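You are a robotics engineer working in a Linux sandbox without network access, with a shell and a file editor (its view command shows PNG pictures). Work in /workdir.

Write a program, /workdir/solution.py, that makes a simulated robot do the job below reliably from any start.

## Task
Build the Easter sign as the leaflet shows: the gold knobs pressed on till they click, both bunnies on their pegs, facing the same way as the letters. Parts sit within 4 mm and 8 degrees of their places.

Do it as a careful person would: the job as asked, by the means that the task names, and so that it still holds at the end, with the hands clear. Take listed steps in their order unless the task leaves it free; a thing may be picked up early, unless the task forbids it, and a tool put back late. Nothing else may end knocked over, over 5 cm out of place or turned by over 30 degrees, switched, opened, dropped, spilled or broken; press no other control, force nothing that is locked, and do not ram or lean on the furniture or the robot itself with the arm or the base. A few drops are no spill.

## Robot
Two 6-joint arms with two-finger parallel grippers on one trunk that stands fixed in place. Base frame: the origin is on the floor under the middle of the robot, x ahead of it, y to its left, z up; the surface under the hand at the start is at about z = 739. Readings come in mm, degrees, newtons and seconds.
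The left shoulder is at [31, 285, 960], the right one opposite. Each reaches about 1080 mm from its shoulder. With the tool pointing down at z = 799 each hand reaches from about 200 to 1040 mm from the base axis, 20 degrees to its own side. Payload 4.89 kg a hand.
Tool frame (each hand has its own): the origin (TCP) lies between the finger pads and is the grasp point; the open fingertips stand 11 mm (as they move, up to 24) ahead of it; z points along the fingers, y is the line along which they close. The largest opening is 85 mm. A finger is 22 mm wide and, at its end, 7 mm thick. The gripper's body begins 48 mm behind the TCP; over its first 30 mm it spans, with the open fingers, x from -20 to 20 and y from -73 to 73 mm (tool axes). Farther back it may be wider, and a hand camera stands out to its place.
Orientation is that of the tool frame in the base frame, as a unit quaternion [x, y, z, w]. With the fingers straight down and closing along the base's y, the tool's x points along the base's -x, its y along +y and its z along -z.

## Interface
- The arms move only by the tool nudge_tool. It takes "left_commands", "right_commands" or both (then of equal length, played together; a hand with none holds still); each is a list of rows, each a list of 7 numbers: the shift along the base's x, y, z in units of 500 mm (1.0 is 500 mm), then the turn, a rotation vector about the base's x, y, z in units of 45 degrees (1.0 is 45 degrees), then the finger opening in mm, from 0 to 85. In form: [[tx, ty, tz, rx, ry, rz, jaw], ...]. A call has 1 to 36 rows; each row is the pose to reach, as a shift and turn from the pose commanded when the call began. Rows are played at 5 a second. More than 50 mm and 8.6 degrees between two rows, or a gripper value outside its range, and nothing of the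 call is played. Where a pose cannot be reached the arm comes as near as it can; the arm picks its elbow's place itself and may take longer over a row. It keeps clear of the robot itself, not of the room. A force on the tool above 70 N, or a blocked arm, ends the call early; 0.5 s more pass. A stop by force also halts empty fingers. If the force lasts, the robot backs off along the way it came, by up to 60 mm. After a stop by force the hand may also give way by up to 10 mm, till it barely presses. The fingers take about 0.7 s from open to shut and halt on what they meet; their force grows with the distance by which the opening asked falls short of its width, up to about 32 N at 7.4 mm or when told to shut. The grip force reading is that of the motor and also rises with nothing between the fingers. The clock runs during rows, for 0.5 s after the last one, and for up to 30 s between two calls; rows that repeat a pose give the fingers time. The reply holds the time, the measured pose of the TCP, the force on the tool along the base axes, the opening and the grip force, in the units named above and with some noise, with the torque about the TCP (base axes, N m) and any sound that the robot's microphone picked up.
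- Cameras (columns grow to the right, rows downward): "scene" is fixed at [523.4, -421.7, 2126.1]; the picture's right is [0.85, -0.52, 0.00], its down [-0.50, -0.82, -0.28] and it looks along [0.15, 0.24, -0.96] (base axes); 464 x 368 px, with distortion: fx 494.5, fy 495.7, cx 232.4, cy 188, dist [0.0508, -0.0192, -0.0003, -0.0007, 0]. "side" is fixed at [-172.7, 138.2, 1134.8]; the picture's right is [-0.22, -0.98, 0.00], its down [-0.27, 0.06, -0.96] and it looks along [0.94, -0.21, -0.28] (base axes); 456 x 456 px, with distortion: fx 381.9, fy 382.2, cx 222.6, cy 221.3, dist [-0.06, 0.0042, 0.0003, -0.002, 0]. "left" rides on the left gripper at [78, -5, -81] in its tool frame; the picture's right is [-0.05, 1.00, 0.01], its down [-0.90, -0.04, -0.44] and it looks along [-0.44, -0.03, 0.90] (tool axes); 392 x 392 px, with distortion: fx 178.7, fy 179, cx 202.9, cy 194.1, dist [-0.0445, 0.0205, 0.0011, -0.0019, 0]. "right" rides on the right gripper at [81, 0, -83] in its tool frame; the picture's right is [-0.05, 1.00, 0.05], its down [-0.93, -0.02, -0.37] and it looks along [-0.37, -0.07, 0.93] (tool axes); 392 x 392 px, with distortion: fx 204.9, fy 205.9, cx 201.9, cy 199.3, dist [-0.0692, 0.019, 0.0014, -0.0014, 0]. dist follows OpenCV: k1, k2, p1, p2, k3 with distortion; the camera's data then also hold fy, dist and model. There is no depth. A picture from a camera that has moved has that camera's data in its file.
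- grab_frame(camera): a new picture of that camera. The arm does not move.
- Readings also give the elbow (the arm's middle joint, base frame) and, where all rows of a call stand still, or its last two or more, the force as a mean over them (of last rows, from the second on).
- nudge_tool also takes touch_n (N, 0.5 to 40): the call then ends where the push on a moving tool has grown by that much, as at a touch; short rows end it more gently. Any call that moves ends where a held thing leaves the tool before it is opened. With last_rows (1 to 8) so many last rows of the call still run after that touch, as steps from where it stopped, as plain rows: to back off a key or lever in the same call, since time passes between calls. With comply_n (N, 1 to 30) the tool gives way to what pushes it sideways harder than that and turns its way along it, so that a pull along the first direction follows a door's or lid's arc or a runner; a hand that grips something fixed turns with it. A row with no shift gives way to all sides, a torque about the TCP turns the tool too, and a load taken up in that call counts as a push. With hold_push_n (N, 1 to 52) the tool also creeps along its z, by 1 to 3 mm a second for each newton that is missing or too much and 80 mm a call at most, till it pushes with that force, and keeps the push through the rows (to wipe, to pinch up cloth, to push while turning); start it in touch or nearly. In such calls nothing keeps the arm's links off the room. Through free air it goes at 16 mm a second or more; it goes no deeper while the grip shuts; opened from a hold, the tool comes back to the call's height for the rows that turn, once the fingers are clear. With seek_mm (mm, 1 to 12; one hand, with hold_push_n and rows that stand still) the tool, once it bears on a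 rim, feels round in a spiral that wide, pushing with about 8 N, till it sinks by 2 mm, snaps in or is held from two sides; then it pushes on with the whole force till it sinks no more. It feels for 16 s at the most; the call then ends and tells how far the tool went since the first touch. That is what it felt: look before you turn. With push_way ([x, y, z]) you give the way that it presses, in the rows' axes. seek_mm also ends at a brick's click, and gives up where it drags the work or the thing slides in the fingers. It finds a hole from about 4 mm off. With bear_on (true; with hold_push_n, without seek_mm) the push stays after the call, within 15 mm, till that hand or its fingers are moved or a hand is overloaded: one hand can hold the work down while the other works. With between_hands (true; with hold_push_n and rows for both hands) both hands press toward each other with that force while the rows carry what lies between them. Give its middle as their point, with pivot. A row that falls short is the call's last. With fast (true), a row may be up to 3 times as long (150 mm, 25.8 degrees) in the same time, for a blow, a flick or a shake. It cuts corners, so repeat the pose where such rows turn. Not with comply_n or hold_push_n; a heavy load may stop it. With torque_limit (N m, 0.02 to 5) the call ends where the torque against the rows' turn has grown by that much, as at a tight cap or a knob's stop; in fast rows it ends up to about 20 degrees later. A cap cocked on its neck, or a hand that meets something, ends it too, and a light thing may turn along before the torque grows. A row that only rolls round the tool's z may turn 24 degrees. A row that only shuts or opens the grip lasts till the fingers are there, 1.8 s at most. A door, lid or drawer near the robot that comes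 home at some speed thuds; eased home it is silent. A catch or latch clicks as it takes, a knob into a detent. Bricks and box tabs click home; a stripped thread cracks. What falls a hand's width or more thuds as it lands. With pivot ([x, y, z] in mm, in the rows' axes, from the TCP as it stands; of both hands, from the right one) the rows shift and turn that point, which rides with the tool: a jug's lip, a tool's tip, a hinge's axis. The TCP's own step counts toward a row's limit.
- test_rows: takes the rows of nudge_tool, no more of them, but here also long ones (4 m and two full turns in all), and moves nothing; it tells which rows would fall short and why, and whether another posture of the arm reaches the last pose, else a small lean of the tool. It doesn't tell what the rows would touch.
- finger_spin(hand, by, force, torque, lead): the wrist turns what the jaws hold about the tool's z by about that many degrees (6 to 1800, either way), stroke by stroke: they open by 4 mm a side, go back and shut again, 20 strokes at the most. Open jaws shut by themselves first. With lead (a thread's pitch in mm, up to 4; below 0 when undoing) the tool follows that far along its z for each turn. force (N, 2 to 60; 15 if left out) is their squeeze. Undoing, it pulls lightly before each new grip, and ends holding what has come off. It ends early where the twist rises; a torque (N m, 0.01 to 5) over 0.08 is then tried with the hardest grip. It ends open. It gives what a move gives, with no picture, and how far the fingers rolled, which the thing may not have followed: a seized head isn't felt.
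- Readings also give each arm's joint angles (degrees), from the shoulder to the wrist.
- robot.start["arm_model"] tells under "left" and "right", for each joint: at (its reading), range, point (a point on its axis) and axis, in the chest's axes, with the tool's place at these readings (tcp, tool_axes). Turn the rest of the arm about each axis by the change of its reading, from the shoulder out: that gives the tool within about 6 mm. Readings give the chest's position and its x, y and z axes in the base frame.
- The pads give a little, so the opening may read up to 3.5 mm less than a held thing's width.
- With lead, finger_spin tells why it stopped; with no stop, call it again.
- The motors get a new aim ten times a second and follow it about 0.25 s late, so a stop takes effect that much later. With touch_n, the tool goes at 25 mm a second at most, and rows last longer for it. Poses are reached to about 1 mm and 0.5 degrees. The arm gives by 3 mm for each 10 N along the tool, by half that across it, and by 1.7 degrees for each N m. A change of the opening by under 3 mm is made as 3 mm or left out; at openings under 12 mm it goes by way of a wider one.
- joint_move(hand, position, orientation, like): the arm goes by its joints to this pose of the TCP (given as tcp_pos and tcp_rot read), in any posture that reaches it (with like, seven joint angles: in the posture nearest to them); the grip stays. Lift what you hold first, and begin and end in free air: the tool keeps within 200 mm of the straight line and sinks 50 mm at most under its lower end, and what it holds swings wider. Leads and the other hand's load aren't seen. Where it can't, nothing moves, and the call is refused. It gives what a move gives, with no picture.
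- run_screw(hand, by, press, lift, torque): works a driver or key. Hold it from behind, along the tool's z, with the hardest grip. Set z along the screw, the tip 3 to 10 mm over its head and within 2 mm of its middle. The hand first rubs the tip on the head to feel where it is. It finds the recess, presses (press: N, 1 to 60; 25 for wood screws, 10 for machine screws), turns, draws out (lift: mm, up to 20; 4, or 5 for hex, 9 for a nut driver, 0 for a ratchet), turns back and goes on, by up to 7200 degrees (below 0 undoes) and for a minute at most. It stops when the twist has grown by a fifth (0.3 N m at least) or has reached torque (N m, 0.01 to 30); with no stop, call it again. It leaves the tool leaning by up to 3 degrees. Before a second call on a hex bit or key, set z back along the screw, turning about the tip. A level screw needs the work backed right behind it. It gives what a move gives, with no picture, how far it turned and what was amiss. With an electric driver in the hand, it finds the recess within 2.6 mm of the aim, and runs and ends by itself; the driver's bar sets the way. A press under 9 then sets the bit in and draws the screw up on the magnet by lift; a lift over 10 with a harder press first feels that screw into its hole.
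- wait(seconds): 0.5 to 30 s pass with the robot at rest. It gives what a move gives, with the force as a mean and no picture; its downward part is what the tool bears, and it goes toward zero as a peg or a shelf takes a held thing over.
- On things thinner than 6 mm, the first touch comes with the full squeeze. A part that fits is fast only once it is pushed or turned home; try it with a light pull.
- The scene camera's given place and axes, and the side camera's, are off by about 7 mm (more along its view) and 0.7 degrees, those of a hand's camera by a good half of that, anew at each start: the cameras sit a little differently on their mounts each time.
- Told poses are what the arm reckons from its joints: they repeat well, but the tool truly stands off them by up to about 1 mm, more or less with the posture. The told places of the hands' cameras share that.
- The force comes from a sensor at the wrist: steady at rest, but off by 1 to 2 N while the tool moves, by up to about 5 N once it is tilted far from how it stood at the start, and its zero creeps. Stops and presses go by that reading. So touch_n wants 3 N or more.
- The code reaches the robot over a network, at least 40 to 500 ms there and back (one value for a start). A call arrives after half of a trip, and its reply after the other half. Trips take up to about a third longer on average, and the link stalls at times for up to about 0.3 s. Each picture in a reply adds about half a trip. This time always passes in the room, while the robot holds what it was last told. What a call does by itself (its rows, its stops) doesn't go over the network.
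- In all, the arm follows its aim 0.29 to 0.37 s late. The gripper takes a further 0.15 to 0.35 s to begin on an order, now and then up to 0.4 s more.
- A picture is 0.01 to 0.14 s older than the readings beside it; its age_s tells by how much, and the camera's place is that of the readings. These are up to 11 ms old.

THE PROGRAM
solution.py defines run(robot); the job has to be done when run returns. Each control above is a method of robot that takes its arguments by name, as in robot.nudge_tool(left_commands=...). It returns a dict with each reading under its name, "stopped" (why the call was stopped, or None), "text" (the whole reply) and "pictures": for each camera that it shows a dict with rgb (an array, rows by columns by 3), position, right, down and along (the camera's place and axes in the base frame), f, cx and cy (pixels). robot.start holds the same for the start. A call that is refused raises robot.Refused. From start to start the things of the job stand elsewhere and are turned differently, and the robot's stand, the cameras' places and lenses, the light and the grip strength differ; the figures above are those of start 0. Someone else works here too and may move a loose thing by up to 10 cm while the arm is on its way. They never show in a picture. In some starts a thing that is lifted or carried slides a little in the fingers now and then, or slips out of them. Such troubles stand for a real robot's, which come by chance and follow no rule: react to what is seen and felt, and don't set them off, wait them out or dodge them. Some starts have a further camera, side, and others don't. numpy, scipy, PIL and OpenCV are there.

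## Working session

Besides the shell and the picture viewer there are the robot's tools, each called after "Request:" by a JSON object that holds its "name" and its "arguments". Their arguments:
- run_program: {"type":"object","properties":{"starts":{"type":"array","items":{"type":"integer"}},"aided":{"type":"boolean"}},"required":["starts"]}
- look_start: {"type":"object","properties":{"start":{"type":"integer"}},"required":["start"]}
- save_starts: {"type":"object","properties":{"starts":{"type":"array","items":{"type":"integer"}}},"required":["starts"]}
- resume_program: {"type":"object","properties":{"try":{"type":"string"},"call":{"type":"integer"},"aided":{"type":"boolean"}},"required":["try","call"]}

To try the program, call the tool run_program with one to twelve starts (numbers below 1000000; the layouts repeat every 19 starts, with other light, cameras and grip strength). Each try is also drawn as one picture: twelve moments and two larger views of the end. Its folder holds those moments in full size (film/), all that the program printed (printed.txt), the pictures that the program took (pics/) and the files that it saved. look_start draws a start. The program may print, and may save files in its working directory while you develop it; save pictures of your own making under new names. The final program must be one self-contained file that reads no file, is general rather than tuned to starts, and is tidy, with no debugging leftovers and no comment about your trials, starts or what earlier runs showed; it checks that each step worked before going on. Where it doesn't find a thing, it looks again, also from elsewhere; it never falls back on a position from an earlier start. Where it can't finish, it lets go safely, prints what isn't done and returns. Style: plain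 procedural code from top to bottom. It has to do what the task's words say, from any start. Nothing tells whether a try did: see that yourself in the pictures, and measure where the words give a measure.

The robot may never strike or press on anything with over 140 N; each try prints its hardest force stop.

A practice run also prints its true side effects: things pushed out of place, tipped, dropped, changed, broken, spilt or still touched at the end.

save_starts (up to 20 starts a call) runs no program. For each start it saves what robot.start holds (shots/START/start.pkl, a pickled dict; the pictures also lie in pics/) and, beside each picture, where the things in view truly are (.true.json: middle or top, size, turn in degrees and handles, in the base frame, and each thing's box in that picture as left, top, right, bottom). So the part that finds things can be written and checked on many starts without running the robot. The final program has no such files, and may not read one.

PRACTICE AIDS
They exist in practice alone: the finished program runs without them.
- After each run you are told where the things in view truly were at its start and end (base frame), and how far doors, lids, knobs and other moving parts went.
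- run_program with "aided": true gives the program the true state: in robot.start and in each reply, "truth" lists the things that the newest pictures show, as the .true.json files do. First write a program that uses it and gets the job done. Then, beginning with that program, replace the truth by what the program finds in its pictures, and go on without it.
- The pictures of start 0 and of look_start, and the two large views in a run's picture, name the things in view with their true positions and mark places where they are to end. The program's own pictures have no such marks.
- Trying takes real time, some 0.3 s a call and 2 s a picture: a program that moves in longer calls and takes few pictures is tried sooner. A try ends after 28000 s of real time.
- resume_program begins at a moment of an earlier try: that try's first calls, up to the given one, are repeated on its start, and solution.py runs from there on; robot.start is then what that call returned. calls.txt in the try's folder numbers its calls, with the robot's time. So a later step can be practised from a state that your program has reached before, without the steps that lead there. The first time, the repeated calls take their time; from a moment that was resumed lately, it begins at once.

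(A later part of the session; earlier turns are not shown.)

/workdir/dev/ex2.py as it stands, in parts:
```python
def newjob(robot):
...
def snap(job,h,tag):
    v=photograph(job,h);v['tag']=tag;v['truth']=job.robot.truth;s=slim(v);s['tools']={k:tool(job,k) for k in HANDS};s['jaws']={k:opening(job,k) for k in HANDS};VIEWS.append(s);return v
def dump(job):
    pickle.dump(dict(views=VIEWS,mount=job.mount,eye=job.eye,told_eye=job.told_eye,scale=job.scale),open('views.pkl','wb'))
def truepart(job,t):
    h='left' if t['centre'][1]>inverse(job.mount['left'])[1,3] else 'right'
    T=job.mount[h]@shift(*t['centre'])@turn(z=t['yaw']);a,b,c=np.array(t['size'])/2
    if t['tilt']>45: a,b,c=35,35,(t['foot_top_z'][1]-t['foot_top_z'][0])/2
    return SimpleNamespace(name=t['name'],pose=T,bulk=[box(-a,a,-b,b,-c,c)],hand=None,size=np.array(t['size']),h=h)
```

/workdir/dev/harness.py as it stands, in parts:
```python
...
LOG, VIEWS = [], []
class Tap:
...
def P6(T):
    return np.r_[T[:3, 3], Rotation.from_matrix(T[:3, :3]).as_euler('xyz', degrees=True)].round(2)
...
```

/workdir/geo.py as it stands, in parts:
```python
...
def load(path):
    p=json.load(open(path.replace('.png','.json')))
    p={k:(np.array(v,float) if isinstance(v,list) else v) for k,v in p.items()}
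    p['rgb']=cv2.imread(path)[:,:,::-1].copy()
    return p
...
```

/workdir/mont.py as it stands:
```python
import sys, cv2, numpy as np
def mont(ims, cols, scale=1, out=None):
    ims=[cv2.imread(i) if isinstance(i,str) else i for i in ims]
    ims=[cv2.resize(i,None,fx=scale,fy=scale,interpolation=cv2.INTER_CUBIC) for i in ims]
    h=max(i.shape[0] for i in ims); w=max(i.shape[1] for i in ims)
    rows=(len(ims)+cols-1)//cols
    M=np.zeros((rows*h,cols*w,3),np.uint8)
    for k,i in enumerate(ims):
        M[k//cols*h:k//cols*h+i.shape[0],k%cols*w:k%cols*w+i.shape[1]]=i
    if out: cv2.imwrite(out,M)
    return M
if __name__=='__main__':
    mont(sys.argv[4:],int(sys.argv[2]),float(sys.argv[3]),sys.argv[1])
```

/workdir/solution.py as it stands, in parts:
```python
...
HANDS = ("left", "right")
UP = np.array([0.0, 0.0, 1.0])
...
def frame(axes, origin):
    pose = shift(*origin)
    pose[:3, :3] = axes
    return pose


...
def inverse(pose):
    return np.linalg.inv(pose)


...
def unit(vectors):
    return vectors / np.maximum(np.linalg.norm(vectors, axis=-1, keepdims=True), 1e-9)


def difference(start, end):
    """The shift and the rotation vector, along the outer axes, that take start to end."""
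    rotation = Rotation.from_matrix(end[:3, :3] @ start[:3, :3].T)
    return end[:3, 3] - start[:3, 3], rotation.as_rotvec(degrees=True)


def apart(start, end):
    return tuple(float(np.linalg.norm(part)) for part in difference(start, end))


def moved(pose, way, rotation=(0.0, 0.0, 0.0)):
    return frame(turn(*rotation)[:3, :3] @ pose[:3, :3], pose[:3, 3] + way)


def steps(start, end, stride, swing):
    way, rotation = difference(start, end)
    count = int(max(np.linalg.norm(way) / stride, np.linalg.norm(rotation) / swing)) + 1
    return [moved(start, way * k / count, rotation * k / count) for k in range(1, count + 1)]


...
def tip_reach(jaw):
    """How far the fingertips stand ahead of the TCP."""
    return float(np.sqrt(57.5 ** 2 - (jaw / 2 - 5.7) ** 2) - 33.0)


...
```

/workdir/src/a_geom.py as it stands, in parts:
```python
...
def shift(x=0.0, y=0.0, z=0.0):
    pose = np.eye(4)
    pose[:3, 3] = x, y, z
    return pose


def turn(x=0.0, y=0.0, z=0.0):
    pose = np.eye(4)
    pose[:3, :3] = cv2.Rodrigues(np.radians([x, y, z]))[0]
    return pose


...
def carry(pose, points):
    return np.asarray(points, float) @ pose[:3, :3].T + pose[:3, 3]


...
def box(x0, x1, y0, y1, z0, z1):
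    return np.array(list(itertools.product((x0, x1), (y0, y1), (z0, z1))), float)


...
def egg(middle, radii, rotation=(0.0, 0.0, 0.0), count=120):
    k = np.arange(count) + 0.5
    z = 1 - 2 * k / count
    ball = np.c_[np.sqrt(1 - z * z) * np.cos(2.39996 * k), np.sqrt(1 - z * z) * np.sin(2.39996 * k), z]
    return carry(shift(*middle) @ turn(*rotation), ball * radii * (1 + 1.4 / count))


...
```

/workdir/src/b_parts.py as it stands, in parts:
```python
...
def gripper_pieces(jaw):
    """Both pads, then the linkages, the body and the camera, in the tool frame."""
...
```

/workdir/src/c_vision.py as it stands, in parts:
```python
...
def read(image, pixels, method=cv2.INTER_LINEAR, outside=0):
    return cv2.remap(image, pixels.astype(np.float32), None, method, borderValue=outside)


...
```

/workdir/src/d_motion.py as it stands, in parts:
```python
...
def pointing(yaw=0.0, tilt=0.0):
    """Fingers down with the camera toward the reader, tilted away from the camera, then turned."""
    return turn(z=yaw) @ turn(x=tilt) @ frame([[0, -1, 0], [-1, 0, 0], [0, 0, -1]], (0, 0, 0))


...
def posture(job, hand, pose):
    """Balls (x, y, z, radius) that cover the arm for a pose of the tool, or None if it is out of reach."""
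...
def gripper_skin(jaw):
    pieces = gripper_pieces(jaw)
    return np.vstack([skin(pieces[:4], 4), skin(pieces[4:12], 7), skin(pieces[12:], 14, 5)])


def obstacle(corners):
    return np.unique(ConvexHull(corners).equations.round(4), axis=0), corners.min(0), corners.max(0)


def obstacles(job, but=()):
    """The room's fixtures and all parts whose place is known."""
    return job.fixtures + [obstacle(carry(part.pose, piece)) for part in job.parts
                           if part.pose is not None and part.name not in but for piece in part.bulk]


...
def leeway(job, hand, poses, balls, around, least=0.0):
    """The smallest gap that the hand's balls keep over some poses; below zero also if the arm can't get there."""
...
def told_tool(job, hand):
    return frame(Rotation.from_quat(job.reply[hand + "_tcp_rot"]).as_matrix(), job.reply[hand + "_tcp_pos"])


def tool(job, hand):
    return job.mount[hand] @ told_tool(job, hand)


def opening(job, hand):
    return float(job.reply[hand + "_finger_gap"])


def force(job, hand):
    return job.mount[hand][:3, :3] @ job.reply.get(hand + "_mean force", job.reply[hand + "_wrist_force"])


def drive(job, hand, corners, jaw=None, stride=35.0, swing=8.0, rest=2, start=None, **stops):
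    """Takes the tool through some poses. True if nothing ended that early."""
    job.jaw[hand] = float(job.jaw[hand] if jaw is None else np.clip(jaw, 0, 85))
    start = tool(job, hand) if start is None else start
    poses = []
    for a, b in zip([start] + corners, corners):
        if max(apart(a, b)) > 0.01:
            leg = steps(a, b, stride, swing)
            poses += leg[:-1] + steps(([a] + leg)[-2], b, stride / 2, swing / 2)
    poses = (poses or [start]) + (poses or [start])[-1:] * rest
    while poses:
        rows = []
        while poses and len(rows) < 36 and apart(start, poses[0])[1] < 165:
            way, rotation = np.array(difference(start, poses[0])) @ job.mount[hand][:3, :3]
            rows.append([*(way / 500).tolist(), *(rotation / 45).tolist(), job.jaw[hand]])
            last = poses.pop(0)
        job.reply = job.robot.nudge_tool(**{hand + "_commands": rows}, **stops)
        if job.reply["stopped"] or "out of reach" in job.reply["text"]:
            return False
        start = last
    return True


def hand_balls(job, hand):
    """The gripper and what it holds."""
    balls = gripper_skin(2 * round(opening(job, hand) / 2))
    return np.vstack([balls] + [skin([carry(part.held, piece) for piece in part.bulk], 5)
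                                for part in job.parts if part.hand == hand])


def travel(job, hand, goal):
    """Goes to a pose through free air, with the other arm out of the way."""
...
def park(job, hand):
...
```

```bash
cd /workdir && cat dev/harness.py dev/ex2.py dev/ex3.py && head -c 6000 runs/006_start12/printed.txt
```

```text
# ---- dev harness
import pickle, time, traceback
np.set_printoptions(precision=2, suppress=True, linewidth=220)
LOG, VIEWS = [], []
class Tap:
    def __init__(s, robot):
        s.r = robot; s.start = robot.start; s.Refused = robot.Refused; s.truth = robot.start.get('truth')
        LOG.append(('start', {}, robot.start))
    def __getattr__(s, name):
        def call(**kw):
            r = getattr(s.r, name)(**kw)
            LOG.append((name, kw, r))
            s.truth = r.get('truth') or s.truth
            extra = [l for l in r['text'].split('\n') if not l.startswith(('left_', 'right_', 'chest', 'time_s', 'taken', 'left joints', 'right joints', 'stops so far', 'hardest'))]
            if extra: print('   #%d' % (len(LOG) - 1), ' | '.join(extra).replace("; the commanded pose now lies on the row's line, as far along as the tool got",'').replace('the force on the tool changed by as much as was asked','touch')[:260])
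            return r
        return call
def P6(T):
    return np.r_[T[:3, 3], Rotation.from_matrix(T[:3, :3]).as_euler('xyz', degrees=True)].round(2)
def slim(view):
    return {k: v for k, v in view.items() if k in ('rgb','position','right','down','along','f','fy','cx','cy','dist','hand','jaw','tool','camera','tag','truth','told_eye')}
def newjob(robot):
    job = SimpleNamespace(robot=robot, reply=robot.start, scale=0.96, parts=[], fixtures=[], busy=None,
                          jaw=dict.fromkeys(HANDS, 85.0), mount=dict.fromkeys(HANDS, np.eye(4)))
    job.told_eye = {h: inverse(told_tool(job, h)) @ make_view(robot.start["pictures"][h])["told"] for h in HANDS}
    job.eye = dict(job.told_eye)
    find_sign(job)
    job.fixtures=[obstacle(box(600,900,-1500,900,-800,1500)),obstacle(box(-900,900,-260,900,-100,-31)),obstacle(np.vstack([box(-260,230,100,340,-40,-31),box(-260,230,250,280,220,230)]))]
    park(job,'right')
    for h in HANDS:
        for v in calibrate(job,h): v['tag']='cal';v['truth']=robot.truth;VIEWS.append(slim(v))
        print(h,P6(inverse(job.mount[h])),P6(inverse(job.told_eye[h])@job.eye[h]),job.scale)
    return job
def snap(job,h,tag):
    v=photograph(job,h);v['tag']=tag;v['truth']=job.robot.truth;s=slim(v);s['tools']={k:tool(job,k) for k in HANDS};s['jaws']={k:opening(job,k) for k in HANDS};VIEWS.append(s);return v
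def dump(job):
    pickle.dump(dict(views=VIEWS,mount=job.mount,eye=job.eye,told_eye=job.told_eye,scale=job.scale),open('views.pkl','wb'))
def truepart(job,t):
    h='left' if t['centre'][1]>inverse(job.mount['left'])[1,3] else 'right'
    T=job.mount[h]@shift(*t['centre'])@turn(z=t['yaw']);a,b,c=np.array(t['size'])/2
    if t['tilt']>45: a,b,c=35,35,(t['foot_top_z'][1]-t['foot_top_z'][0])/2
    return SimpleNamespace(name=t['name'],pose=T,bulk=[box(-a,a,-b,b,-c,c)],hand=None,size=np.array(t['size']),h=h)
def say(job,h,tag,goal=None):
    print(tag,job.reply['time_s'],P6(tool(job,h)),'' if goal is None else np.r_[difference(goal,tool(job,h))].round(2),'gap',opening(job,h),job.reply[h+'_gripper_force'],'F',force(job,h))
def run(robot):
    robot=Tap(robot);job=newjob(robot)
    try:
        job.parts=[truepart(job,t) for t in robot.start['truth']]
        by=lambda n:[p for p in job.parts if n in p.name]
        h='left'
        G=shift(-160,30,45)@pointing();travel(job,h,moved(G,UP*90));drive(job,h,[],jaw=12,rest=0);say(job,h,'shut');travel(job,h,G);say(job,h,'at',G)
        for k in range(3): drive(job,h,[G],rest=1);say(job,h,'corr',G)
        for k in range(3): G=moved(G,[.3,0,0]);drive(job,h,[G],rest=1);say(job,h,'step',G)
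        for st,n in((2,4),(4,4),(10,4),(4,3),(1,3),(4,8)):
            drive(job,h,[moved(G,-UP*30)],stride=st,rest=0,touch_n=n);say(job,h,f'touch {st} {n}');drive(job,h,[]);say(job,h,'   still');drive(job,h,[G])
        drive(job,h,[moved(G,UP*90)]);drive(job,h,[],jaw=85,rest=0)
        for x,y in((-176,40),(-176,-40)):
            travel(job,h,shift(x,-9,45)@pointing(y,15));snap(job,h,'peg')
        for P,y in(((-290,0,170),0),((-290,-20,170),-60),((0,60,190),0)):
            travel(job,h,shift(*P)@pointing(y,20 if P[0]==0 else 0));snap(job,h,'over')
        h='right'
        for P,y in(((290,0,140),0),((290,0,140),50),((330,0,220),-50)):
            travel(job,h,shift(*P)@pointing(y));snap(job,h,'over')
        K=carry(job.mount[h],(569.8,-162,760));ball=make_shape([egg((0,0,0),(10.5,)*3)]);vs=[]
        for y in(-40,40):
            travel(job,h,shift(*K)@pointing(y)@shift(0,0,-85));vs.append(snap(job,h,'knob'))
        T=fit(ball,shift(*K),vs,[9,9,9,0,0,0],(8,6,4,3,2,1,1));print('knob',K,P6(T))
        job.parts.append(SimpleNamespace(name='knob',pose=T,bulk=[box(-11,11,-11,11,-9,11)],hand=None,size=np.array([21,21,20]),h='right'))
        for name,k,depth,yaw,jaw in(('knob',0,15,0,34),('beige',0,48,None,55),('orange',0,16,None,24),('green',0,16,None,24),('pink',0,16,None,20),('yellow',0,20,None,24),('post',1,35,0,30),('picket',4,25,90,20)):
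            p=by(name)[k];h=p.h;o='left' if h=='right' else 'right';w=p.size[1]
            a=np.degrees(np.arctan2(p.pose[1,0],p.pose[0,0]))
            if yaw is None: yaw=(a+90+90)%180-90
            elif name=='post': yaw=(a+45)%90-45
            G=shift(*(p.pose[:3,3]+UP*(p.size[2]/2-depth+tip_reach(w))))@pointing(yaw)
            travel(job,h,moved(G,UP*70));drive(job,h,[],jaw=jaw,rest=0);drive(job,h,[G],stride=15);say(job,h,name+' open',G);snap(job,h,name+' pre')
            drive(job,h,[],jaw=0,rest=0);say(job,h,name+' shut',G)
            drive(job,h,[moved(G,UP*90)],stride=15);say(job,h,name+' up');snap(job,h,name+' held')
            keep=p.pose;p.held=inverse(G)@p.pose;p.hand=h;p.pose=None
            sd=1 if h=='right' else -1
            for ht,ys in((0,(-40,20,65,110)),(55,(20,-70))):
                Hs=[shift(sd*40,-170,270)@pointing(sd*70,ht)@turn(z=-sd*(y-(70 if ht==0 else 20))) for y in ys]
                job.busy=None;travel(job,h,Hs[0]);C=carry(Hs[0]@p.held,(0,0,-p.size[2]*.2))
                fx=job.fixtures;job.fixtures=fx+[obstacle(carry(H,q)) for H in Hs for q in gripper_pieces(w)+[carry(p.held,p.bulk[0])]]+[obstacle(egg(b[:3],[b[3]]*3,count=20)) for b in posture(job,h,Hs[0])]
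                cands=[shift(*C)@pointing(-sd*70,80)@turn(z=r)@shift(-80,0,-20) for r in range(-160,161,20)]
                best=max(cands,key=lambda T:leeway(job,o,[T,T@shift(0,0,-130)],gripper_skin(84),obstacles(job)))
                job.busy=None;travel(job,o,best@shift(0,0,-130));travel(job,o,best);job.fixtures=fx
                for H in Hs:
                    drive(job,h,[H]);snap(job,o,name+' shown');VIEWS[-1]['pose']=tool(job,h)@p.held
                drive(job,o,[best@shift(0,0,-130)])
            park(job,o)
            travel(job,h,moved(G,UP*70));drive(job,h,[moved(G,UP*18)]);drive(job,h,[moved(G,-UP*2)],stride=3,rest=0,touch_n=4);say(job,h,name+' down',G)
            drive(job,h,[],jaw=jaw,rest=0);drive(job,h,[moved(G,UP*70)],stride=15);drive(job,h,[],jaw=85,rest=0);p.pose=keep;p.hand=None
    except Exception: traceback.print_exc(); print(traceback.format_exc())
    dump(job)
left [735.22  91.06 774.89  -0.01  -0.04 -78.58] [-1.19  1.99 -1.66  0.08  0.48  0.15] 0.9299360493358043
right [735.25  91.06 773.19  -0.03  -0.02 -78.67] [-0.67 -4.58 -2.47  0.08  0.12  0.15] 0.9276190393847473
shut 57.9 [-160.59   29.98  135.32  179.84   -0.1   -89.72]  gap 12.4 0.0 F [-0.21  0.03 -0.34]
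at 59.9 [-159.84   30.44   45.32 -179.99    0.46  -90.29] [ 0.16  0.44  0.32  0.46 -0.01 -0.29] gap 12.4 0.1 F [ 0.09  0.13 -0.09]
corr 61.0 [-159.89   29.22   44.52 -179.59   -0.15  -89.72] [ 0.11 -0.78 -0.48 -0.15 -0.41  0.28] gap 12.4 0.0 F [ 0.08 -0.12  0.2 ]
corr 62.1 [-160.33   30.53   45.52  179.84   -0.1   -90.17] [-0.33  0.53  0.52 -0.1   0.16 -0.17] gap 12.4 0.1 F [ 0.04  0.2  -0.2 ]
corr 63.2 [-160.22   29.59   44.62  179.84   -0.1   -90.17] [-0.22 -0.41 -0.38 -0.1   0.16 -0.17] gap 12.4 0.1 F [-0.59  0.12 -0.3 ]
step 64.3 [-160.     30.67   44.72  179.84   -0.1   -89.72] [-0.3   0.67 -0.28 -0.1   0.16  0.28] gap 12.4 0.0 F [-0.96  0.3   0.  ]
step 65.4 [-159.18   29.18   45.61 -179.99    0.46  -90.17] [ 0.22 -0.82  0.61  0.46 -0.01 -0.17] gap 12.4 0.0 F [-0.49  0.1  -0.6 ]
step 66.5 [-159.14   29.89   44.51 -179.71   -0.14  -89.72] [-0.04 -0.11 -0.49 -0.14 -0.29  0.28] gap 12.4 0.0 F [-0.39  0.08 -1.1 ]
   #35 stopped in row 13 (left hand): touch
touch 2 4 69.7 [-158.8    30.12   24.91  179.94   -0.22  -90.06]  gap 12.4 0.0 F [-0.78  0.16 -0.1 ]
   still 71.0 [-158.8    30.12   24.91  179.94   -0.22  -90.06]  gap 12.4 0.0 F [-0.62  0.12  0.04]
   #38 stopped in row 8 (left hand): touch
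touch 4 4 74.6 [-159.8    30.73   24.82 -179.9     0.22  -90.17]  gap 12.4 0.0 F [ 0.06 -0.22  0.9 ]
   still 75.9 [-159.82   30.63   24.82 -179.89    0.34  -90.17]  gap 12.4 0.0 F [-0.17  0.14  0.21]
   #41 stopped in row 4 (left hand): touch
touch 10 4 79.3 [-158.74   30.42   24.81  179.95   -0.11  -89.72]  gap 12.4 0.0 F [-0.78  0.16  0.4 ]
   still 80.6 [-158.84   30.44   24.81 -179.94   -0.12  -89.72]  gap 12.4 0.1 F [-0.8   0.32 -0.2 ]
   #44 stopped in row 8 (left hand): touch
touch 4 3 84.2 [-158.82   30.02   24.91  179.95   -0.11  -90.17]  gap 12.4 0.0 F [-0.69 -0.37  0.3 ]
   still 85.5 [-158.82   30.02   24.91 -179.94   -0.12  -90.29]  gap 12.4 0.1 F [-0.93 -0.13  0.35]
   #47 stopped in row 23 (left hand): touch
touch 1 3 92.2 [-159.37   30.34   24.71  179.97    0.12  -89.83]  gap 12.4 0.1 F [0.   0.51 0.6 ]
   still 93.5 [-159.37   30.34   24.81  179.97    0.12  -89.83]  gap 12.4 0.0 F [0.05 0.49 0.3 ]
   #50 stopped in row 8 (left hand): touch
touch 4 8 97.2 [-159.19   30.2    24.61  179.97    0.12  -90.17]  gap 12.4 0.0 F [-0.27  0.16 -0.1 ]
   still 98.5 [-159.31   30.12   24.61  179.98    0.23  -90.17]  gap 12.4 0.0 F [-0.32 -0.24  0.  ]
knob [ 215.61 -211.95  -13.37] [ 214.91 -213.42  -15.67    0.      0.      0.  ]
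knob open 155.5 [ 214.68 -213.6     3.73 -179.78    0.12  -89.97] [-0.24 -0.18  0.1   0.12 -0.22  0.03] gap 34.0 0.1 F [-0.55  0.22  0.3 ]
knob shut 156.9 [ 214.68 -213.6     3.73 -179.78    0.12  -89.97] [-0.24 -0.18  0.1   0.12 -0.22  0.03] gap 20.4 31.3 F [-0.51  0.14  0.43]
knob up 159.4 [ 214.71 -213.65   93.53  179.63   -0.05  -89.97]  gap 20.4 32.0 F [-0.73 -0.06 -0.18]
Traceback (most recent call last):
  File "solution.py", line 712, in run
    job.busy=None;travel(job,o,best@shift(0,0,-130));travel(job,o,best);job.fixtures=fx
                  ~~~~~~^^^^^^^^^^^^^^^^^^^^^^^^^^^^
  File "solution.py", line 534, in travel
    raise RuntimeError("no free way for the %s hand" % hand)
RuntimeError: no free way for the left hand
Traceback (most recent call last):
  File "solution.py", line 712, in run
    job.busy=None;travel(job,o,best@shift(0,0,-130));travel(job,o,best);job.fixtures=fx
                  ~~~~~~^^^^^^^^^^^^^^^^^^^^^^^^^^^^
  File "solution.py", line 534, in travel
    raise RuntimeError("no free way for the %s hand" % hand)
RuntimeError: no free way for the left hand
```

```bash
cd /workdir && cat > dev/ex4.py <<'EOF'
def run(robot):
    h='left'
    def pose(r): return frame(Rotation.from_quat(r[h+'_tcp_rot']).as_matrix(), r[h+'_tcp_pos'])
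    T0=pose(robot.start);tot=np.zeros(6)
    def go(*rows):
        nonlocal tot
        r=robot.nudge_tool(left_commands=[[*(np.array(d[:3])/500).tolist(),*(np.array(d[3:6])/45).tolist(),85] for d in rows])
        tot=tot+rows[-1]
        m=np.r_[difference(T0,pose(r))]
        print(len(rows),np.array(rows[-1],float),'cum',tot,'meas',m,'err',m-tot, r['left_joint angles'])
    for k in range(8): go([.2,0,0,0,0,0])
    for k in range(6): go([0,0,-.3,0,0,0],[0,0,-.3,0,0,0])
    for k in range(8): go([0,3.3,0,0,0,0],[0,3.3,0,0,0,0])
    for k in range(6): go([0,0,0,0,0,.15],[0,0,0,0,0,.15])
    for k in range(6): go([0,0,0,0,0,2.2],[0,0,0,0,0,2.2])
    for k in range(8): go([5,5,5,0,0,0],[.2,.2,.2,0,0,0],[.2,.2,.2,0,0,0])
    for k in range(8): go([.2,.2,-5,0,0,0],[.2,.2,-10,0,0,0],[.2,.2,-10,0,0,0])
    for k in range(4): go([0,0,0,0,0,0],[0,0,0,0,0,0])
    for k in range(8): go([10.2,10.2,10.2,1.1,1.1,1.1],[20.3,20.3,20.3,2.2,2.2,2.2],[20.3,20.3,20.3,2.2,2.2,2.2])
EOF
cat src/[a-d]_*.py dev/harness.py dev/ex4.py > solution.py
```

```text
(no output)
```

Request:
{"name": "run_program", "arguments": {"starts": [12], "aided": true}}

```text
start 12: the program ran to its end; ended at 72 s after 62 calls; force stops 0; side effects: none; picture: runs/007_start12/film.png
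truly, at the start (base frame, mm): fence post middle [716.0, 423.0, 791.0], turned 6.0 degrees; fence post middle [656.0, 411.0, 791.0], turned 96.0 degrees; fence rail middle [626.0, 69.0, 765.0], turned -79.0 degrees; fence picket middle [738.0, 347.0, 805.0], turned -79.0 degrees; fence picket middle [697.0, 339.0, 805.0], turned -79.0 degrees; fence picket middle [656.0, 331.0, 805.0], turned -79.0 degrees; fence picket middle [615.0, 323.0, 805.0], turned -79.0 degrees; fence picket middle [574.0, 314.0, 805.0], turned -79.0 degrees; pink letter middle [666.0, -261.0, 779.0], turned -141.0 degrees; yellow letter middle [766.0, -153.0, 779.0], turned 102.0 degrees; green letter middle [931.0, -211.0, 772.0], turned 138.0 degrees; blue letter middle [895.0, -138.0, 772.0], turned -56.0 degrees; purple letter middle [648.0, -224.0, 779.0], turned -176.0 degrees; orange letter middle [698.0, -167.0, 779.0], turned -79.0 degrees; black bunny middle [579.0, 478.0, 771.0], turned -132.0 degrees; beige bunny middle [745.0, -333.0, 771.0], turned 81.0 degrees
truly, at the end (base frame, mm): fence post middle [716.0, 423.0, 791.0], turned 6.0 degrees; fence post middle [656.0, 411.0, 791.0], turned 96.0 degrees; fence rail middle [626.0, 69.0, 765.0], turned -79.0 degrees; fence picket middle [738.0, 347.0, 805.0], turned -79.0 degrees; fence picket middle [697.0, 339.0, 805.0], turned -79.0 degrees; fence picket middle [656.0, 331.0, 805.0], turned -79.0 degrees; fence picket middle [615.0, 323.0, 805.0], turned -79.0 degrees; fence picket middle [574.0, 314.0, 805.0], turned -79.0 degrees; pink letter middle [666.0, -261.0, 779.0], turned -141.0 degrees; yellow letter middle [766.0, -153.0, 779.0], turned 102.0 degrees; green letter middle [931.0, -211.0, 772.0], turned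 138.0 degrees; blue letter middle [895.0, -138.0, 772.0], turned -56.0 degrees; purple letter middle [648.0, -224.0, 779.0], turned -176.0 degrees; orange letter middle [698.0, -167.0, 779.0], turned -79.0 degrees; black bunny middle [579.0, 478.0, 771.0], turned -132.0 degrees; beige bunny middle [745.0, -333.0, 771.0], turned 81.0 degrees
0.0, 104.1, 108.8, 90.0, 10.6]
2 [0. 0. 0. 0. 0. 0.] cum [  4.8  29.6 -80.2   0.    0.   14.1] meas [  4.2   29.   -80.2    0.     0.    14.01] err [-0.6  -0.6   0.    0.    0.   -0.09] [-3.3, 4.7, 0.0, 104.1, 108.8, 90.0, 10.6]
2 [0. 0. 0. 0. 0. 0.] cum [  4.8  29.6 -80.2   0.    0.   14.1] meas [  4.2   29.   -80.3    0.     0.    14.01] err [-0.6  -0.6  -0.1   0.    0.   -0.09] [-3.3, 4.7, 0.0, 104.1, 108.8, 90.0, 10.6]
2 [0. 0. 0. 0. 0. 0.] cum [  4.8  29.6 -80.2   0.    0.   14.1] meas [  4.2   28.9  -80.3    0.     0.    14.01] err [-0.6  -0.7  -0.1   0.    0.   -0.09] [-3.3, 4.7, 0.0, 104.1, 108.8, 90.0, 10.6]
2 [0. 0. 0. 0. 0. 0.] cum [  4.8  29.6 -80.2   0.    0.   14.1] meas [  4.2   29.   -80.3    0.     0.    14.01] err [-0.6  -0.6  -0.1   0.    0.   -0.09] [-3.3, 4.7, 0.0, 104.1, 108.8, 90.0, 10.6]
3 [20.3 20.3 20.3  2.2  2.2  2.2] cum [ 25.1  49.9 -59.9   2.2   2.2  16.3] meas [ 24.6   49.6  -59.7    2.42   2.07  16.32] err [-0.5  -0.3   0.2   0.22 -0.13  0.02] [-4.3, 7.5, 0.0, 97.3, 102.6, 92.3, 11.9]
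3 [20.3 20.3 20.3  2.2  2.2  2.2] cum [ 45.4  70.2 -39.6   4.4   4.4  18.5] meas [ 45.1   70.4  -39.8    4.72   3.91  18.19] err [-0.3   0.2  -0.2   0.32 -0.49 -0.31] [-5.3, 10.7, 0.0, 90.2, 96.6, 94.5, 13.0]
3 [20.3 20.3 20.3  2.2  2.2  2.2] cum [ 65.7  90.5 -19.3   6.6   6.6  20.7] meas [ 65.4   90.7  -19.9    7.39   5.99  20.77] err [-0.3   0.2  -0.6   0.79 -0.61  0.07] [-6.2, 14.2, 0.0, 82.6, 90.4, 96.9, 14.8]
3 [20.3 20.3 20.3  2.2  2.2  2.2] cum [ 86.  110.8   1.    8.8   8.8  22.9] meas [ 85.6  110.6    0.6    9.72   7.85  22.53] err [-0.4  -0.2  -0.4   0.92 -0.95 -0.37] [-7.0, 18.1, 0.0, 74.4, 84.0, 99.0, 16.2]
3 [20.3 20.3 20.3  2.2  2.2  2.2] cum [106.3 131.1  21.3  11.   11.   25.1] meas [105.7  131.4   20.5   12.41   9.72  25.03] err [-0.6   0.3  -0.8   1.41 -1.28 -0.07] [-7.8, 22.5, 0.0, 65.2, 77.0, 101.3, 18.3]
3 [20.3 20.3 20.3  2.2  2.2  2.2] cum [126.6 151.4  41.6  13.2  13.2  27.3] meas [126.7  151.2   41.6   15.01  11.5   27.32] err [ 0.1  -0.2   0.    1.81 -1.7   0.02] [-8.5, 27.7, 0.0, 54.6, 69.4, 103.6, 20.5]
3 [20.3 20.3 20.3  2.2  2.2  2.2] cum [146.9 171.7  61.9  15.4  15.4  29.5] meas [146.2  172.1   61.3   17.38  13.5   29.13] err [-0.7   0.4  -0.6   1.98 -1.9  -0.37] [-9.3, 33.9, 0.0, 42.1, 60.7, 105.7, 22.2]
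3 [20.3 20.3 20.3  2.2  2.2  2.2] cum [167.2 192.   82.2  17.6  17.6  31.7] meas [166.9  192.    82.    19.67  15.42  31.58] err [-0.3  -0.   -0.2   2.07 -2.18 -0.12] [-10.1, 43.4, 0.0, 22.7, 48.3, 107.5, 24.6]
```

```bash
cd /workdir && head -50 runs/007_start12/printed.txt | sed 's/^[0-9] \[[^]]*\]//; s/\] \[-\?[0-9.]*,.*$/]/' | tr -s ' '
```

```text
 cum [0.2 0. 0. 0. 0. 0. ] meas [0. 0. 0. 0. 0. 0.] err [-0.2 0. 0. 0. 0. 0. ]
 cum [0.4 0. 0. 0. 0. 0. ] meas [0. 0. 0. 0. 0. 0.] err [-0.4 0. 0. 0. 0. 0. ]
 cum [0.6 0. 0. 0. 0. 0. ] meas [0. 0. 0. 0. 0. 0.] err [-0.6 0. 0. 0. 0. 0. ]
 cum [0.8 0. 0. 0. 0. 0. ] meas [ 1. -0.3 -0.1 0. 0. 0. ] err [ 0.2 -0.3 -0.1 0. 0. 0. ]
 cum [1. 0. 0. 0. 0. 0.] meas [ 1. -0.2 -0.1 0. 0. 0. ] err [ 0. -0.2 -0.1 0. 0. 0. ]
 cum [1.2 0. 0. 0. 0. 0. ] meas [ 1. -0.2 -0.1 0. 0. 0. ] err [-0.2 -0.2 -0.1 0. 0. 0. ]
 cum [1.4 0. 0. 0. 0. 0. ] meas [ 1. -0.3 -0.1 0. 0. 0. ] err [-0.4 -0.3 -0.1 0. 0. 0. ]
 cum [1.6 0. 0. 0. 0. 0. ] meas [ 1. -0.2 -0.1 0. 0. 0. ] err [-0.6 -0.2 -0.1 0. 0. 0. ]
 cum [ 1.6 0. -0.3 0. 0. 0. ] meas [ 1. -0.2 -0.1 0. 0. 0. ] err [-0.6 -0.2 0.2 0. 0. 0. ]
 cum [ 1.6 0. -0.6 0. 0. 0. ] meas [ 1.4 -0.1 -1. 0. 0. 0. ] err [-0.2 -0.1 -0.4 0. 0. 0. ]
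 cum [ 1.6 0. -0.9 0. 0. 0. ] meas [ 1.4 -0.1 -1. 0. 0. 0. ] err [-0.2 -0.1 -0.1 0. 0. 0. ]
 cum [ 1.6 0. -1.2 0. 0. 0. ] meas [ 1.4 -0.1 -1. 0. 0. 0. ] err [-0.2 -0.1 0.2 0. 0. 0. ]
 cum [ 1.6 0. -1.5 0. 0. 0. ] meas [ 1.3 -0.1 -1.7 0. 0. 0. ] err [-0.3 -0.1 -0.2 0. 0. 0. ]
 cum [ 1.6 0. -1.8 0. 0. 0. ] meas [ 1.4 -0.1 -1.7 0. 0. 0. ] err [-0.2 -0.1 0.1 0. 0. 0. ]
 cum [ 1.6 3.3 -1.8 0. 0. 0. ] meas [ 1.6 3.2 -2. 0. 0. 0. ] err [-0. -0.1 -0.2 0. 0. 0. ]
 cum [ 1.6 6.6 -1.8 0. 0. 0. ] meas [ 1.8 7. -1.9 0. 0. 0. ] err [ 0.2 0.4 -0.1 0. 0. 0. ]
 cum [ 1.6 9.9 -1.8 0. 0. 0. ] meas [ 0.9 10.1 -1.8 0. 0. 0. ] err [-0.7 0.2 0. 0. 0. 0. ]
 cum [ 1.6 13.2 -1.8 0. 0. 0. ] meas [ 1.3 12.9 -1.7 0. 0. 0. ] err [-0.3 -0.3 0.1 0. 0. 0. ]
 cum [ 1.6 16.5 -1.8 0. 0. 0. ] meas [ 1.4 16.8 -1.8 0. 0. 0. ] err [-0.2 0.3 0. 0. 0. 0. ]
 cum [ 1.6 19.8 -1.8 0. 0. 0. ] meas [ 1.7 19.9 -1.8 0. 0. 0. ] err [0.1 0.1 0. 0. 0. 0. ]
 cum [ 1.6 23.1 -1.8 0. 0. 0. ] meas [ 1.7 22.9 -1.7 0. 0. 0. ] err [ 0.1 -0.2 0.1 0. 0. 0. ]
 cum [ 1.6 26.4 -1.8 0. 0. 0. ] meas [ 1.2 26.3 -1.7 0. 0. 0. ] err [-0.4 -0.1 0.1 0. 0. 0. ]
 cum [ 1.6 26.4 -1.8 0. 0. 0.15] meas [ 1.4 26.3 -1.9 0. 0. 0. ] err [-0.2 -0.1 -0.1 0. 0. -0.15]
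 cum [ 1.6 26.4 -1.8 0. 0. 0.3] meas [ 1.4 26.2 -1.8 0. 0. 0. ] err [-0.2 -0.2 0. 0. 0. -0.3]
 cum [ 1.6 26.4 -1.8 0. 0. 0.45] meas [ 1.4 26.2 -1.8 0. 0. 0.57] err [-0.2 -0.2 0. 0. 0. 0.12]
 cum [ 1.6 26.4 -1.8 0. 0. 0.6] meas [ 1.4 26.2 -1.8 0. 0. 0.57] err [-0.2 -0.2 0. 0. 0. -0.03]
 cum [ 1.6 26.4 -1.8 0. 0. 0.75] meas [ 1.4 26.2 -1.8 0. 0. 0.57] err [-0.2 -0.2 0. 0. 0. -0.18]
 cum [ 1.6 26.4 -1.8 0. 0. 0.9] meas [ 1.4 26.2 -1.9 0. 0. 1.03] err [-0.2 -0.2 -0.1 0. 0. 0.13]
 cum [ 1.6 26.4 -1.8 0. 0. 3.1] meas [ 1.4 26.2 -1.9 0. 0. 2.98] err [-0.2 -0.2 -0.1 0. 0. -0.12]
 cum [ 1.6 26.4 -1.8 0. 0. 5.3] meas [ 1.4 26.2 -1.9 0. 0. 5.16] err [-0.2 -0.2 -0.1 0. 0. -0.14]
 cum [ 1.6 26.4 -1.8 0. 0. 7.5] meas [ 1.4 26.2 -1.9 0. 0. 7.45] err [-0.2 -0.2 -0.1 0. 0. -0.05]
 cum [ 1.6 26.4 -1.8 0. 0. 9.7] meas [ 1.4 26.2 -1.9 0. 0. 9.52] err [-0.2 -0.2 -0.1 0. 0. -0.18]
 cum [ 1.6 26.4 -1.8 0. 0. 11.9] meas [ 1.4 26.1 -1.9 0. 0. 11.93] err [-0.2 -0.3 -0.1 0. 0. 0.03]
 cum [ 1.6 26.4 -1.8 0. 0. 14.1] meas [ 1.4 26.1 -1.9 0. 0. 14.01] err [-0.2 -0.3 -0.1 0. 0. -0.09]
 cum [ 1.8 26.6 -1.6 0. 0. 14.1] meas [ 1.6 26.3 -1.7 0. 0. 14.01] err [-0.2 -0.3 -0.1 0. 0. -0.09]
 cum [ 2. 26.8 -1.4 0. 0. 14.1] meas [ 1.9 26.8 -1.5 0. 0. 14.01] err [-0.1 0. -0.1 0. 0. -0.09]
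 cum [ 2.2 27. -1.2 0. 0. 14.1] meas [ 2.4 27.2 -1.6 0. 0. 14.01] err [ 0.2 0.2 -0.4 0. 0. -0.09]
 cum [ 2.4 27.2 -1. 0. 0. 14.1] meas [ 2.4 27.3 -1.1 0. 0. 14.01] err [-0. 0.1 -0.1 0. 0. -0.09]
 cum [ 2.6 27.4 -0.8 0. 0. 14.1] meas [ 2.5 27.6 -0.7 0. 0. 14.01] err [-0.1 0.2 0.1 0. 0. -0.09]
 cum [ 2.8 27.6 -0.6 0. 0. 14.1] meas [ 2.6 27.9 -0.5 0. 0. 14.01] err [-0.2 0.3 0.1 0. 0. -0.09]
 cum [ 3. 27.8 -0.4 0. 0. 14.1] meas [ 3. 28.1 -0.5 0. 0. 14.01] err [-0. 0.3 -0.1 0. 0. -0.09]
 cum [ 3.2 28. -0.2 0. 0. 14.1] meas [ 3. 28.4 -0.2 0. 0. 14.01] err [-0.2 0.4 -0. 0. 0. -0.09]
 cum [ 3.4 28.2 -10.2 0. 0. 14.1] meas [ 3.1 28.4 -10.3 0. 0. 14.01] err [-0.3 0.2 -0.1 0. 0. -0.09]
 cum [ 3.6 28.4 -20.2 0. 0. 14.1] meas [ 3.1 28.3 -20. 0. 0. 14.01] err [-0.5 -0.1 0.2 0. 0. -0.09]
 cum [ 3.8 28.6 -30.2 0. 0. 14.1] meas [ 3.6 28.3 -30.1 0. 0. 14.01] err [-0.2 -0.3 0.1 0. 0. -0.09]
 cum [ 4. 28.8 -40.2 0. 0. 14.1] meas [ 4.1 29.3 -40.6 0. 0. 14.01] err [ 0.1 0.5 -0.4 0. 0. -0.09]
 cum [ 4.2 29. -50.2 0. 0. 14.1] meas [ 3.9 29.2 -50.6 0. 0. 14.01] err [-0.3 0.2 -0.4 0. 0. -0.09]
 cum [ 4.4 29.2 -60.2 0. 0. 14.1] meas [ 4.1 29.1 -60.4 0. 0. 14.01] err [-0.3 -0.1 -0.2 0. 0. -0.09]
 cum [ 4.6 29.4 -70.2 0. 0. 14.1] meas [ 4.2 29.4 -70.2 0. 0. 14.01] err [-0.4 0. -0. 0. 0. -0.09]
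 cum [ 4.8 29.6 -80.2 0. 0. 14.1] meas [ 4.3 29. -80.4 0. 0. 14.01] err [-0.5 -0.6 -0.2 0. 0. -0.09]
```

```bash
cd /workdir
cat > lib.py <<'EOF'
import glob,pickle,time,sys
for _f in sorted(glob.glob('/workdir/src/*.py'))+['/workdir/dev/harness.py']:
    exec(compile(open(_f).read(),_f,'exec'))
from mont import mont
EOF
cat > t6.py <<'EOF'
from lib import *
D=pickle.load(open('runs/006_start12/views.pkl','rb'))
job=SimpleNamespace(mount=D['mount'],parts=[],scale=D['scale'])
fx=[obstacle(box(600,900,-1500,900,-800,1500)),obstacle(box(-900,900,-260,900,-100,-31)),obstacle(np.vstack([box(-260,230,100,340,-40,-31),box(-260,230,250,280,220,230)]))]
for h,o,sd in(('right','left',1),('left','right',-1)):
  for ht,ys in ((60,(-90,-45,0,45,90)),):
   for cy in(-100,-170):
    for yy in (45,55):
     for vt in (45,60,80):
      Hs=[shift(-50+sd*30,cy,270)@pointing(sd*yy,ht)@turn(z=y) for y in ys]
      C=carry(Hs[0],(0,0,50))
      ob=fx+[obstacle(carry(H,q)) for H in Hs for q in gripper_pieces(12)]+[obstacle(egg(b[:3],[b[3]]*3,count=20)) for b in posture(job,h,Hs[2])] if posture(job,h,Hs[2]) is not None else fx
      T=shift(*C)@pointing(-sd*yy,vt)@shift(-80,0,-20)
      print(h,cy,yy,vt,[round(leeway(job,h,[H],gripper_skin(12),fx)) for H in Hs],leeway(job,o,[T,T@shift(0,0,-100)],gripper_skin(84),ob))
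EOF
python3 t6.py
```

```text
right -100 45 45 [30, 30, 30, 30, 30] -6.136625748068909
right -100 45 60 [30, 30, 30, 30, 30] -5.93753618513783
right -100 45 80 [30, 30, 30, 30, 30] -5.738628188313712
right -100 55 45 [30, 30, 30, 30, 30] -6.338420534793215
right -100 55 60 [30, 30, 30, 30, 30] -6.278381606288306
right -100 55 80 [30, 30, 30, 30, 30] -0.600871858996527
right -170 45 45 [30, 30, 30, 30, 30] -6.138825748068889
right -170 45 60 [30, 30, 30, 30, 30] -5.935336185137842
right -170 45 80 [30, 30, 30, 30, 30] -5.73642818831371
right -170 55 45 [30, 30, 30, 30, 30] -6.335420534793215
right -170 55 60 [30, 30, 30, 30, 30] -6.275381606288299
right -170 55 80 [30, 30, 30, 30, 30] -0.6039718589965304
left -100 45 45 [30, 30, 30, 30, 30] -6.139825748068887
left -100 45 60 [30, 30, 30, 30, 30] -5.934436185137823
left -100 45 80 [30, 30, 30, 30, 30] -5.735528188313701
left -100 55 45 [30, 30, 30, 30, 30] -6.334820534793202
left -100 55 60 [30, 30, 30, 30, 30] -6.2747816062883
left -100 55 80 [30, 30, 30, 30, 30] -0.604571858996529
left -170 45 45 [30, 30, 30, 30, 30] -6.1420257480688925
left -170 45 60 [30, 30, 30, 30, 30] -5.9322361851378425
left -170 45 80 [30, 30, 30, 30, 30] -5.733328188313692
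left -170 55 45 [30, 30, 30, 30, 30] -6.331720534793231
left -170 55 60 [30, 30, 30, 30, 30] -6.2716816062883165
left -170 55 80 [30, 30, 30, 30, 30] -0.6075718589965158
```

```bash
cd /workdir && python3 - <<'EOF'
import re
s=open('src/d_motion.py').read()
old=s[s.index('def drive('):s.index('def hand_balls')]
new='''def drive(job, hand, corners, jaw=None, stride=35.0, swing=8.0, rest=2, **stops):
    """Takes the tool through some poses. True if nothing ended that early.

    Rows count from the pose that was last commanded, so job.aim keeps track of that one.
    """
    job.jaw[hand] = float(job.jaw[hand] if jaw is None else np.clip(jaw, 0, 85))
    start = job.mount[hand] @ job.aim[hand]
    poses = []
    for a, b in zip([start] + corners, corners):
        if max(apart(a, b)) > 0.01:
            leg = steps(a, b, stride, swing)
            poses += leg[:-1] + steps(([a] + leg)[-2], b, stride / 2, swing / 2)
    poses = (poses or [start]) + (poses or [start])[-1:] * rest
    whole = True
    while poses and whole:
        rows = []
        while poses and len(rows) < 36 and apart(start, poses[0])[1] < 165:
            way, rotation = np.array(difference(start, poses[0])) @ job.mount[hand][:3, :3]
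            rows.append([*(way / 500).tolist(), *(rotation / 45).tolist(), job.jaw[hand]])
            last = poses.pop(0)
        job.reply = job.robot.nudge_tool(**{hand + "_commands": rows}, **stops)
        whole = not job.reply["stopped"] and "out of reach" not in job.reply["text"]
        line = unit(difference(start, last)[0])
        if not whole:
            last = moved(last, line * (difference(last, tool(job, hand))[0] @ line))
        way, rotation = difference(last, tool(job, hand))
        slack = 1.2 + 0.3 * np.linalg.norm(force(job, hand))
        start = moved(last, way * (1 if np.linalg.norm(way) > slack else 0.1),
                      rotation * (1 if np.linalg.norm(rotation) > slack else 0.1))
        job.aim[hand] = inverse(job.mount[hand]) @ start
    return whole


'''
s=s.replace(old,new)
open('src/d_motion.py','w').write(s)
s=open('dev/ex2.py').read()
s=s.replace("    job.eye = dict(job.told_eye)\n","    job.eye = dict(job.told_eye)\n    job.aim = {h: told_tool(job, h) for h in HANDS}\n")
open('dev/ex2.py','w').write(s)
EOF
cat > dev/ex3.py <<'EOF'
def say(job,h,tag,goal=None):
    print(tag,job.reply['time_s'],P6(tool(job,h)),'' if goal is None else np.r_[difference(goal,tool(job,h))].round(2),'gap',opening(job,h),job.reply[h+'_gripper_force'],'F',force(job,h))
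def show(job,p,h,name,depth):
    o='left' if h=='right' else 'right';sd=1 if h=='right' else -1
    Hs=[shift(-50+sd*30,-130,290)@pointing(sd*55,70)@turn(z=y) for y in(0,45,90,-45,-90)]
    job.busy=None;travel(job,h,Hs[0]);C=carry(Hs[0]@p.held,(0,0,-p.size[2]*.25))
    fx=job.fixtures;job.fixtures=fx+[obstacle(carry(H,q)) for H in Hs for q in gripper_pieces(opening(job,h))+[carry(p.held,p.bulk[0])]]+[obstacle(egg(b[:3],[b[3]]*3,count=20)) for b in posture(job,h,Hs[0])]
    cands=[shift(*C)@pointing(-sd*55,vt)@turn(z=r)@shift(-85,0,-d) for r in(-30,0,30) for vt in(80,95) for d in (15,30)]
    sc=[leeway(job,o,[T,T@shift(0,0,-130)],gripper_skin(84),obstacles(job)) for T in cands];best=cands[int(np.argmax(sc))];print(np.array(sc))
    job.busy=None;travel(job,o,best@shift(0,0,-130));travel(job,o,best);job.fixtures=fx
    for H in Hs:
        drive(job,h,[H]);snap(job,o,name+' shown');VIEWS[-1]['pose']=tool(job,h)@p.held
    drive(job,o,[best@shift(0,0,-130)]);park(job,o)
def run(robot):
    robot=Tap(robot);job=newjob(robot)
    try:
        job.parts=[truepart(job,t) for t in robot.start['truth']]
        by=lambda n:[p for p in job.parts if n in p.name]
        job.parts.append(SimpleNamespace(name='knob',pose=shift(214.91,-213.42,-15.67),bulk=[box(-11,11,-11,11,-9,11)],hand=None,size=np.array([21,21,20]),h='right'))
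        for name,k,depth,yaw,jaw in(('knob',0,15,0,34),('beige',0,48,None,55),('orange',0,16,None,24),('green',0,16,None,24),('pink',0,16,None,20),('yellow',0,20,None,24),('post',1,35,0,30),('picket',4,25,90,20)):
            p=by(name)[k];h=p.h;w=p.size[1]
            a=np.degrees(np.arctan2(p.pose[1,0],p.pose[0,0]))
            if yaw is None: yaw=(a+90+90)%180-90
            elif name=='post': yaw=(a+45)%90-45
            G=shift(*(p.pose[:3,3]+UP*(p.size[2]/2-depth+tip_reach(w))))@pointing(yaw)
            travel(job,h,moved(G,UP*70));drive(job,h,[],jaw=jaw,rest=0);drive(job,h,[G],stride=15);say(job,h,name+' open',G);snap(job,h,name+' pre')
            drive(job,h,[],jaw=0,rest=0);say(job,h,name+' shut',G)
            drive(job,h,[moved(G,UP*90)],stride=15);say(job,h,name+' up');snap(job,h,name+' held')
            keep=p.pose;p.held=inverse(G)@p.pose;p.hand=h;p.pose=None
            if name in('knob','beige','orange','green','post','picket'): show(job,p,h,name,depth)
            travel(job,h,moved(G,UP*70));drive(job,h,[moved(G,UP*18)]);drive(job,h,[moved(G,-UP*2)],stride=3,rest=0,touch_n=4);say(job,h,name+' down',G)
            drive(job,h,[],jaw=jaw,rest=0);drive(job,h,[moved(G,UP*70)],stride=15);drive(job,h,[],jaw=85,rest=0);p.pose=keep;p.hand=None
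    except Exception: print(traceback.format_exc())
    dump(job)
EOF
cat src/[a-d]_*.py dev/harness.py dev/ex2.py dev/ex3.py > solution.py
```

```text
(no output)
```

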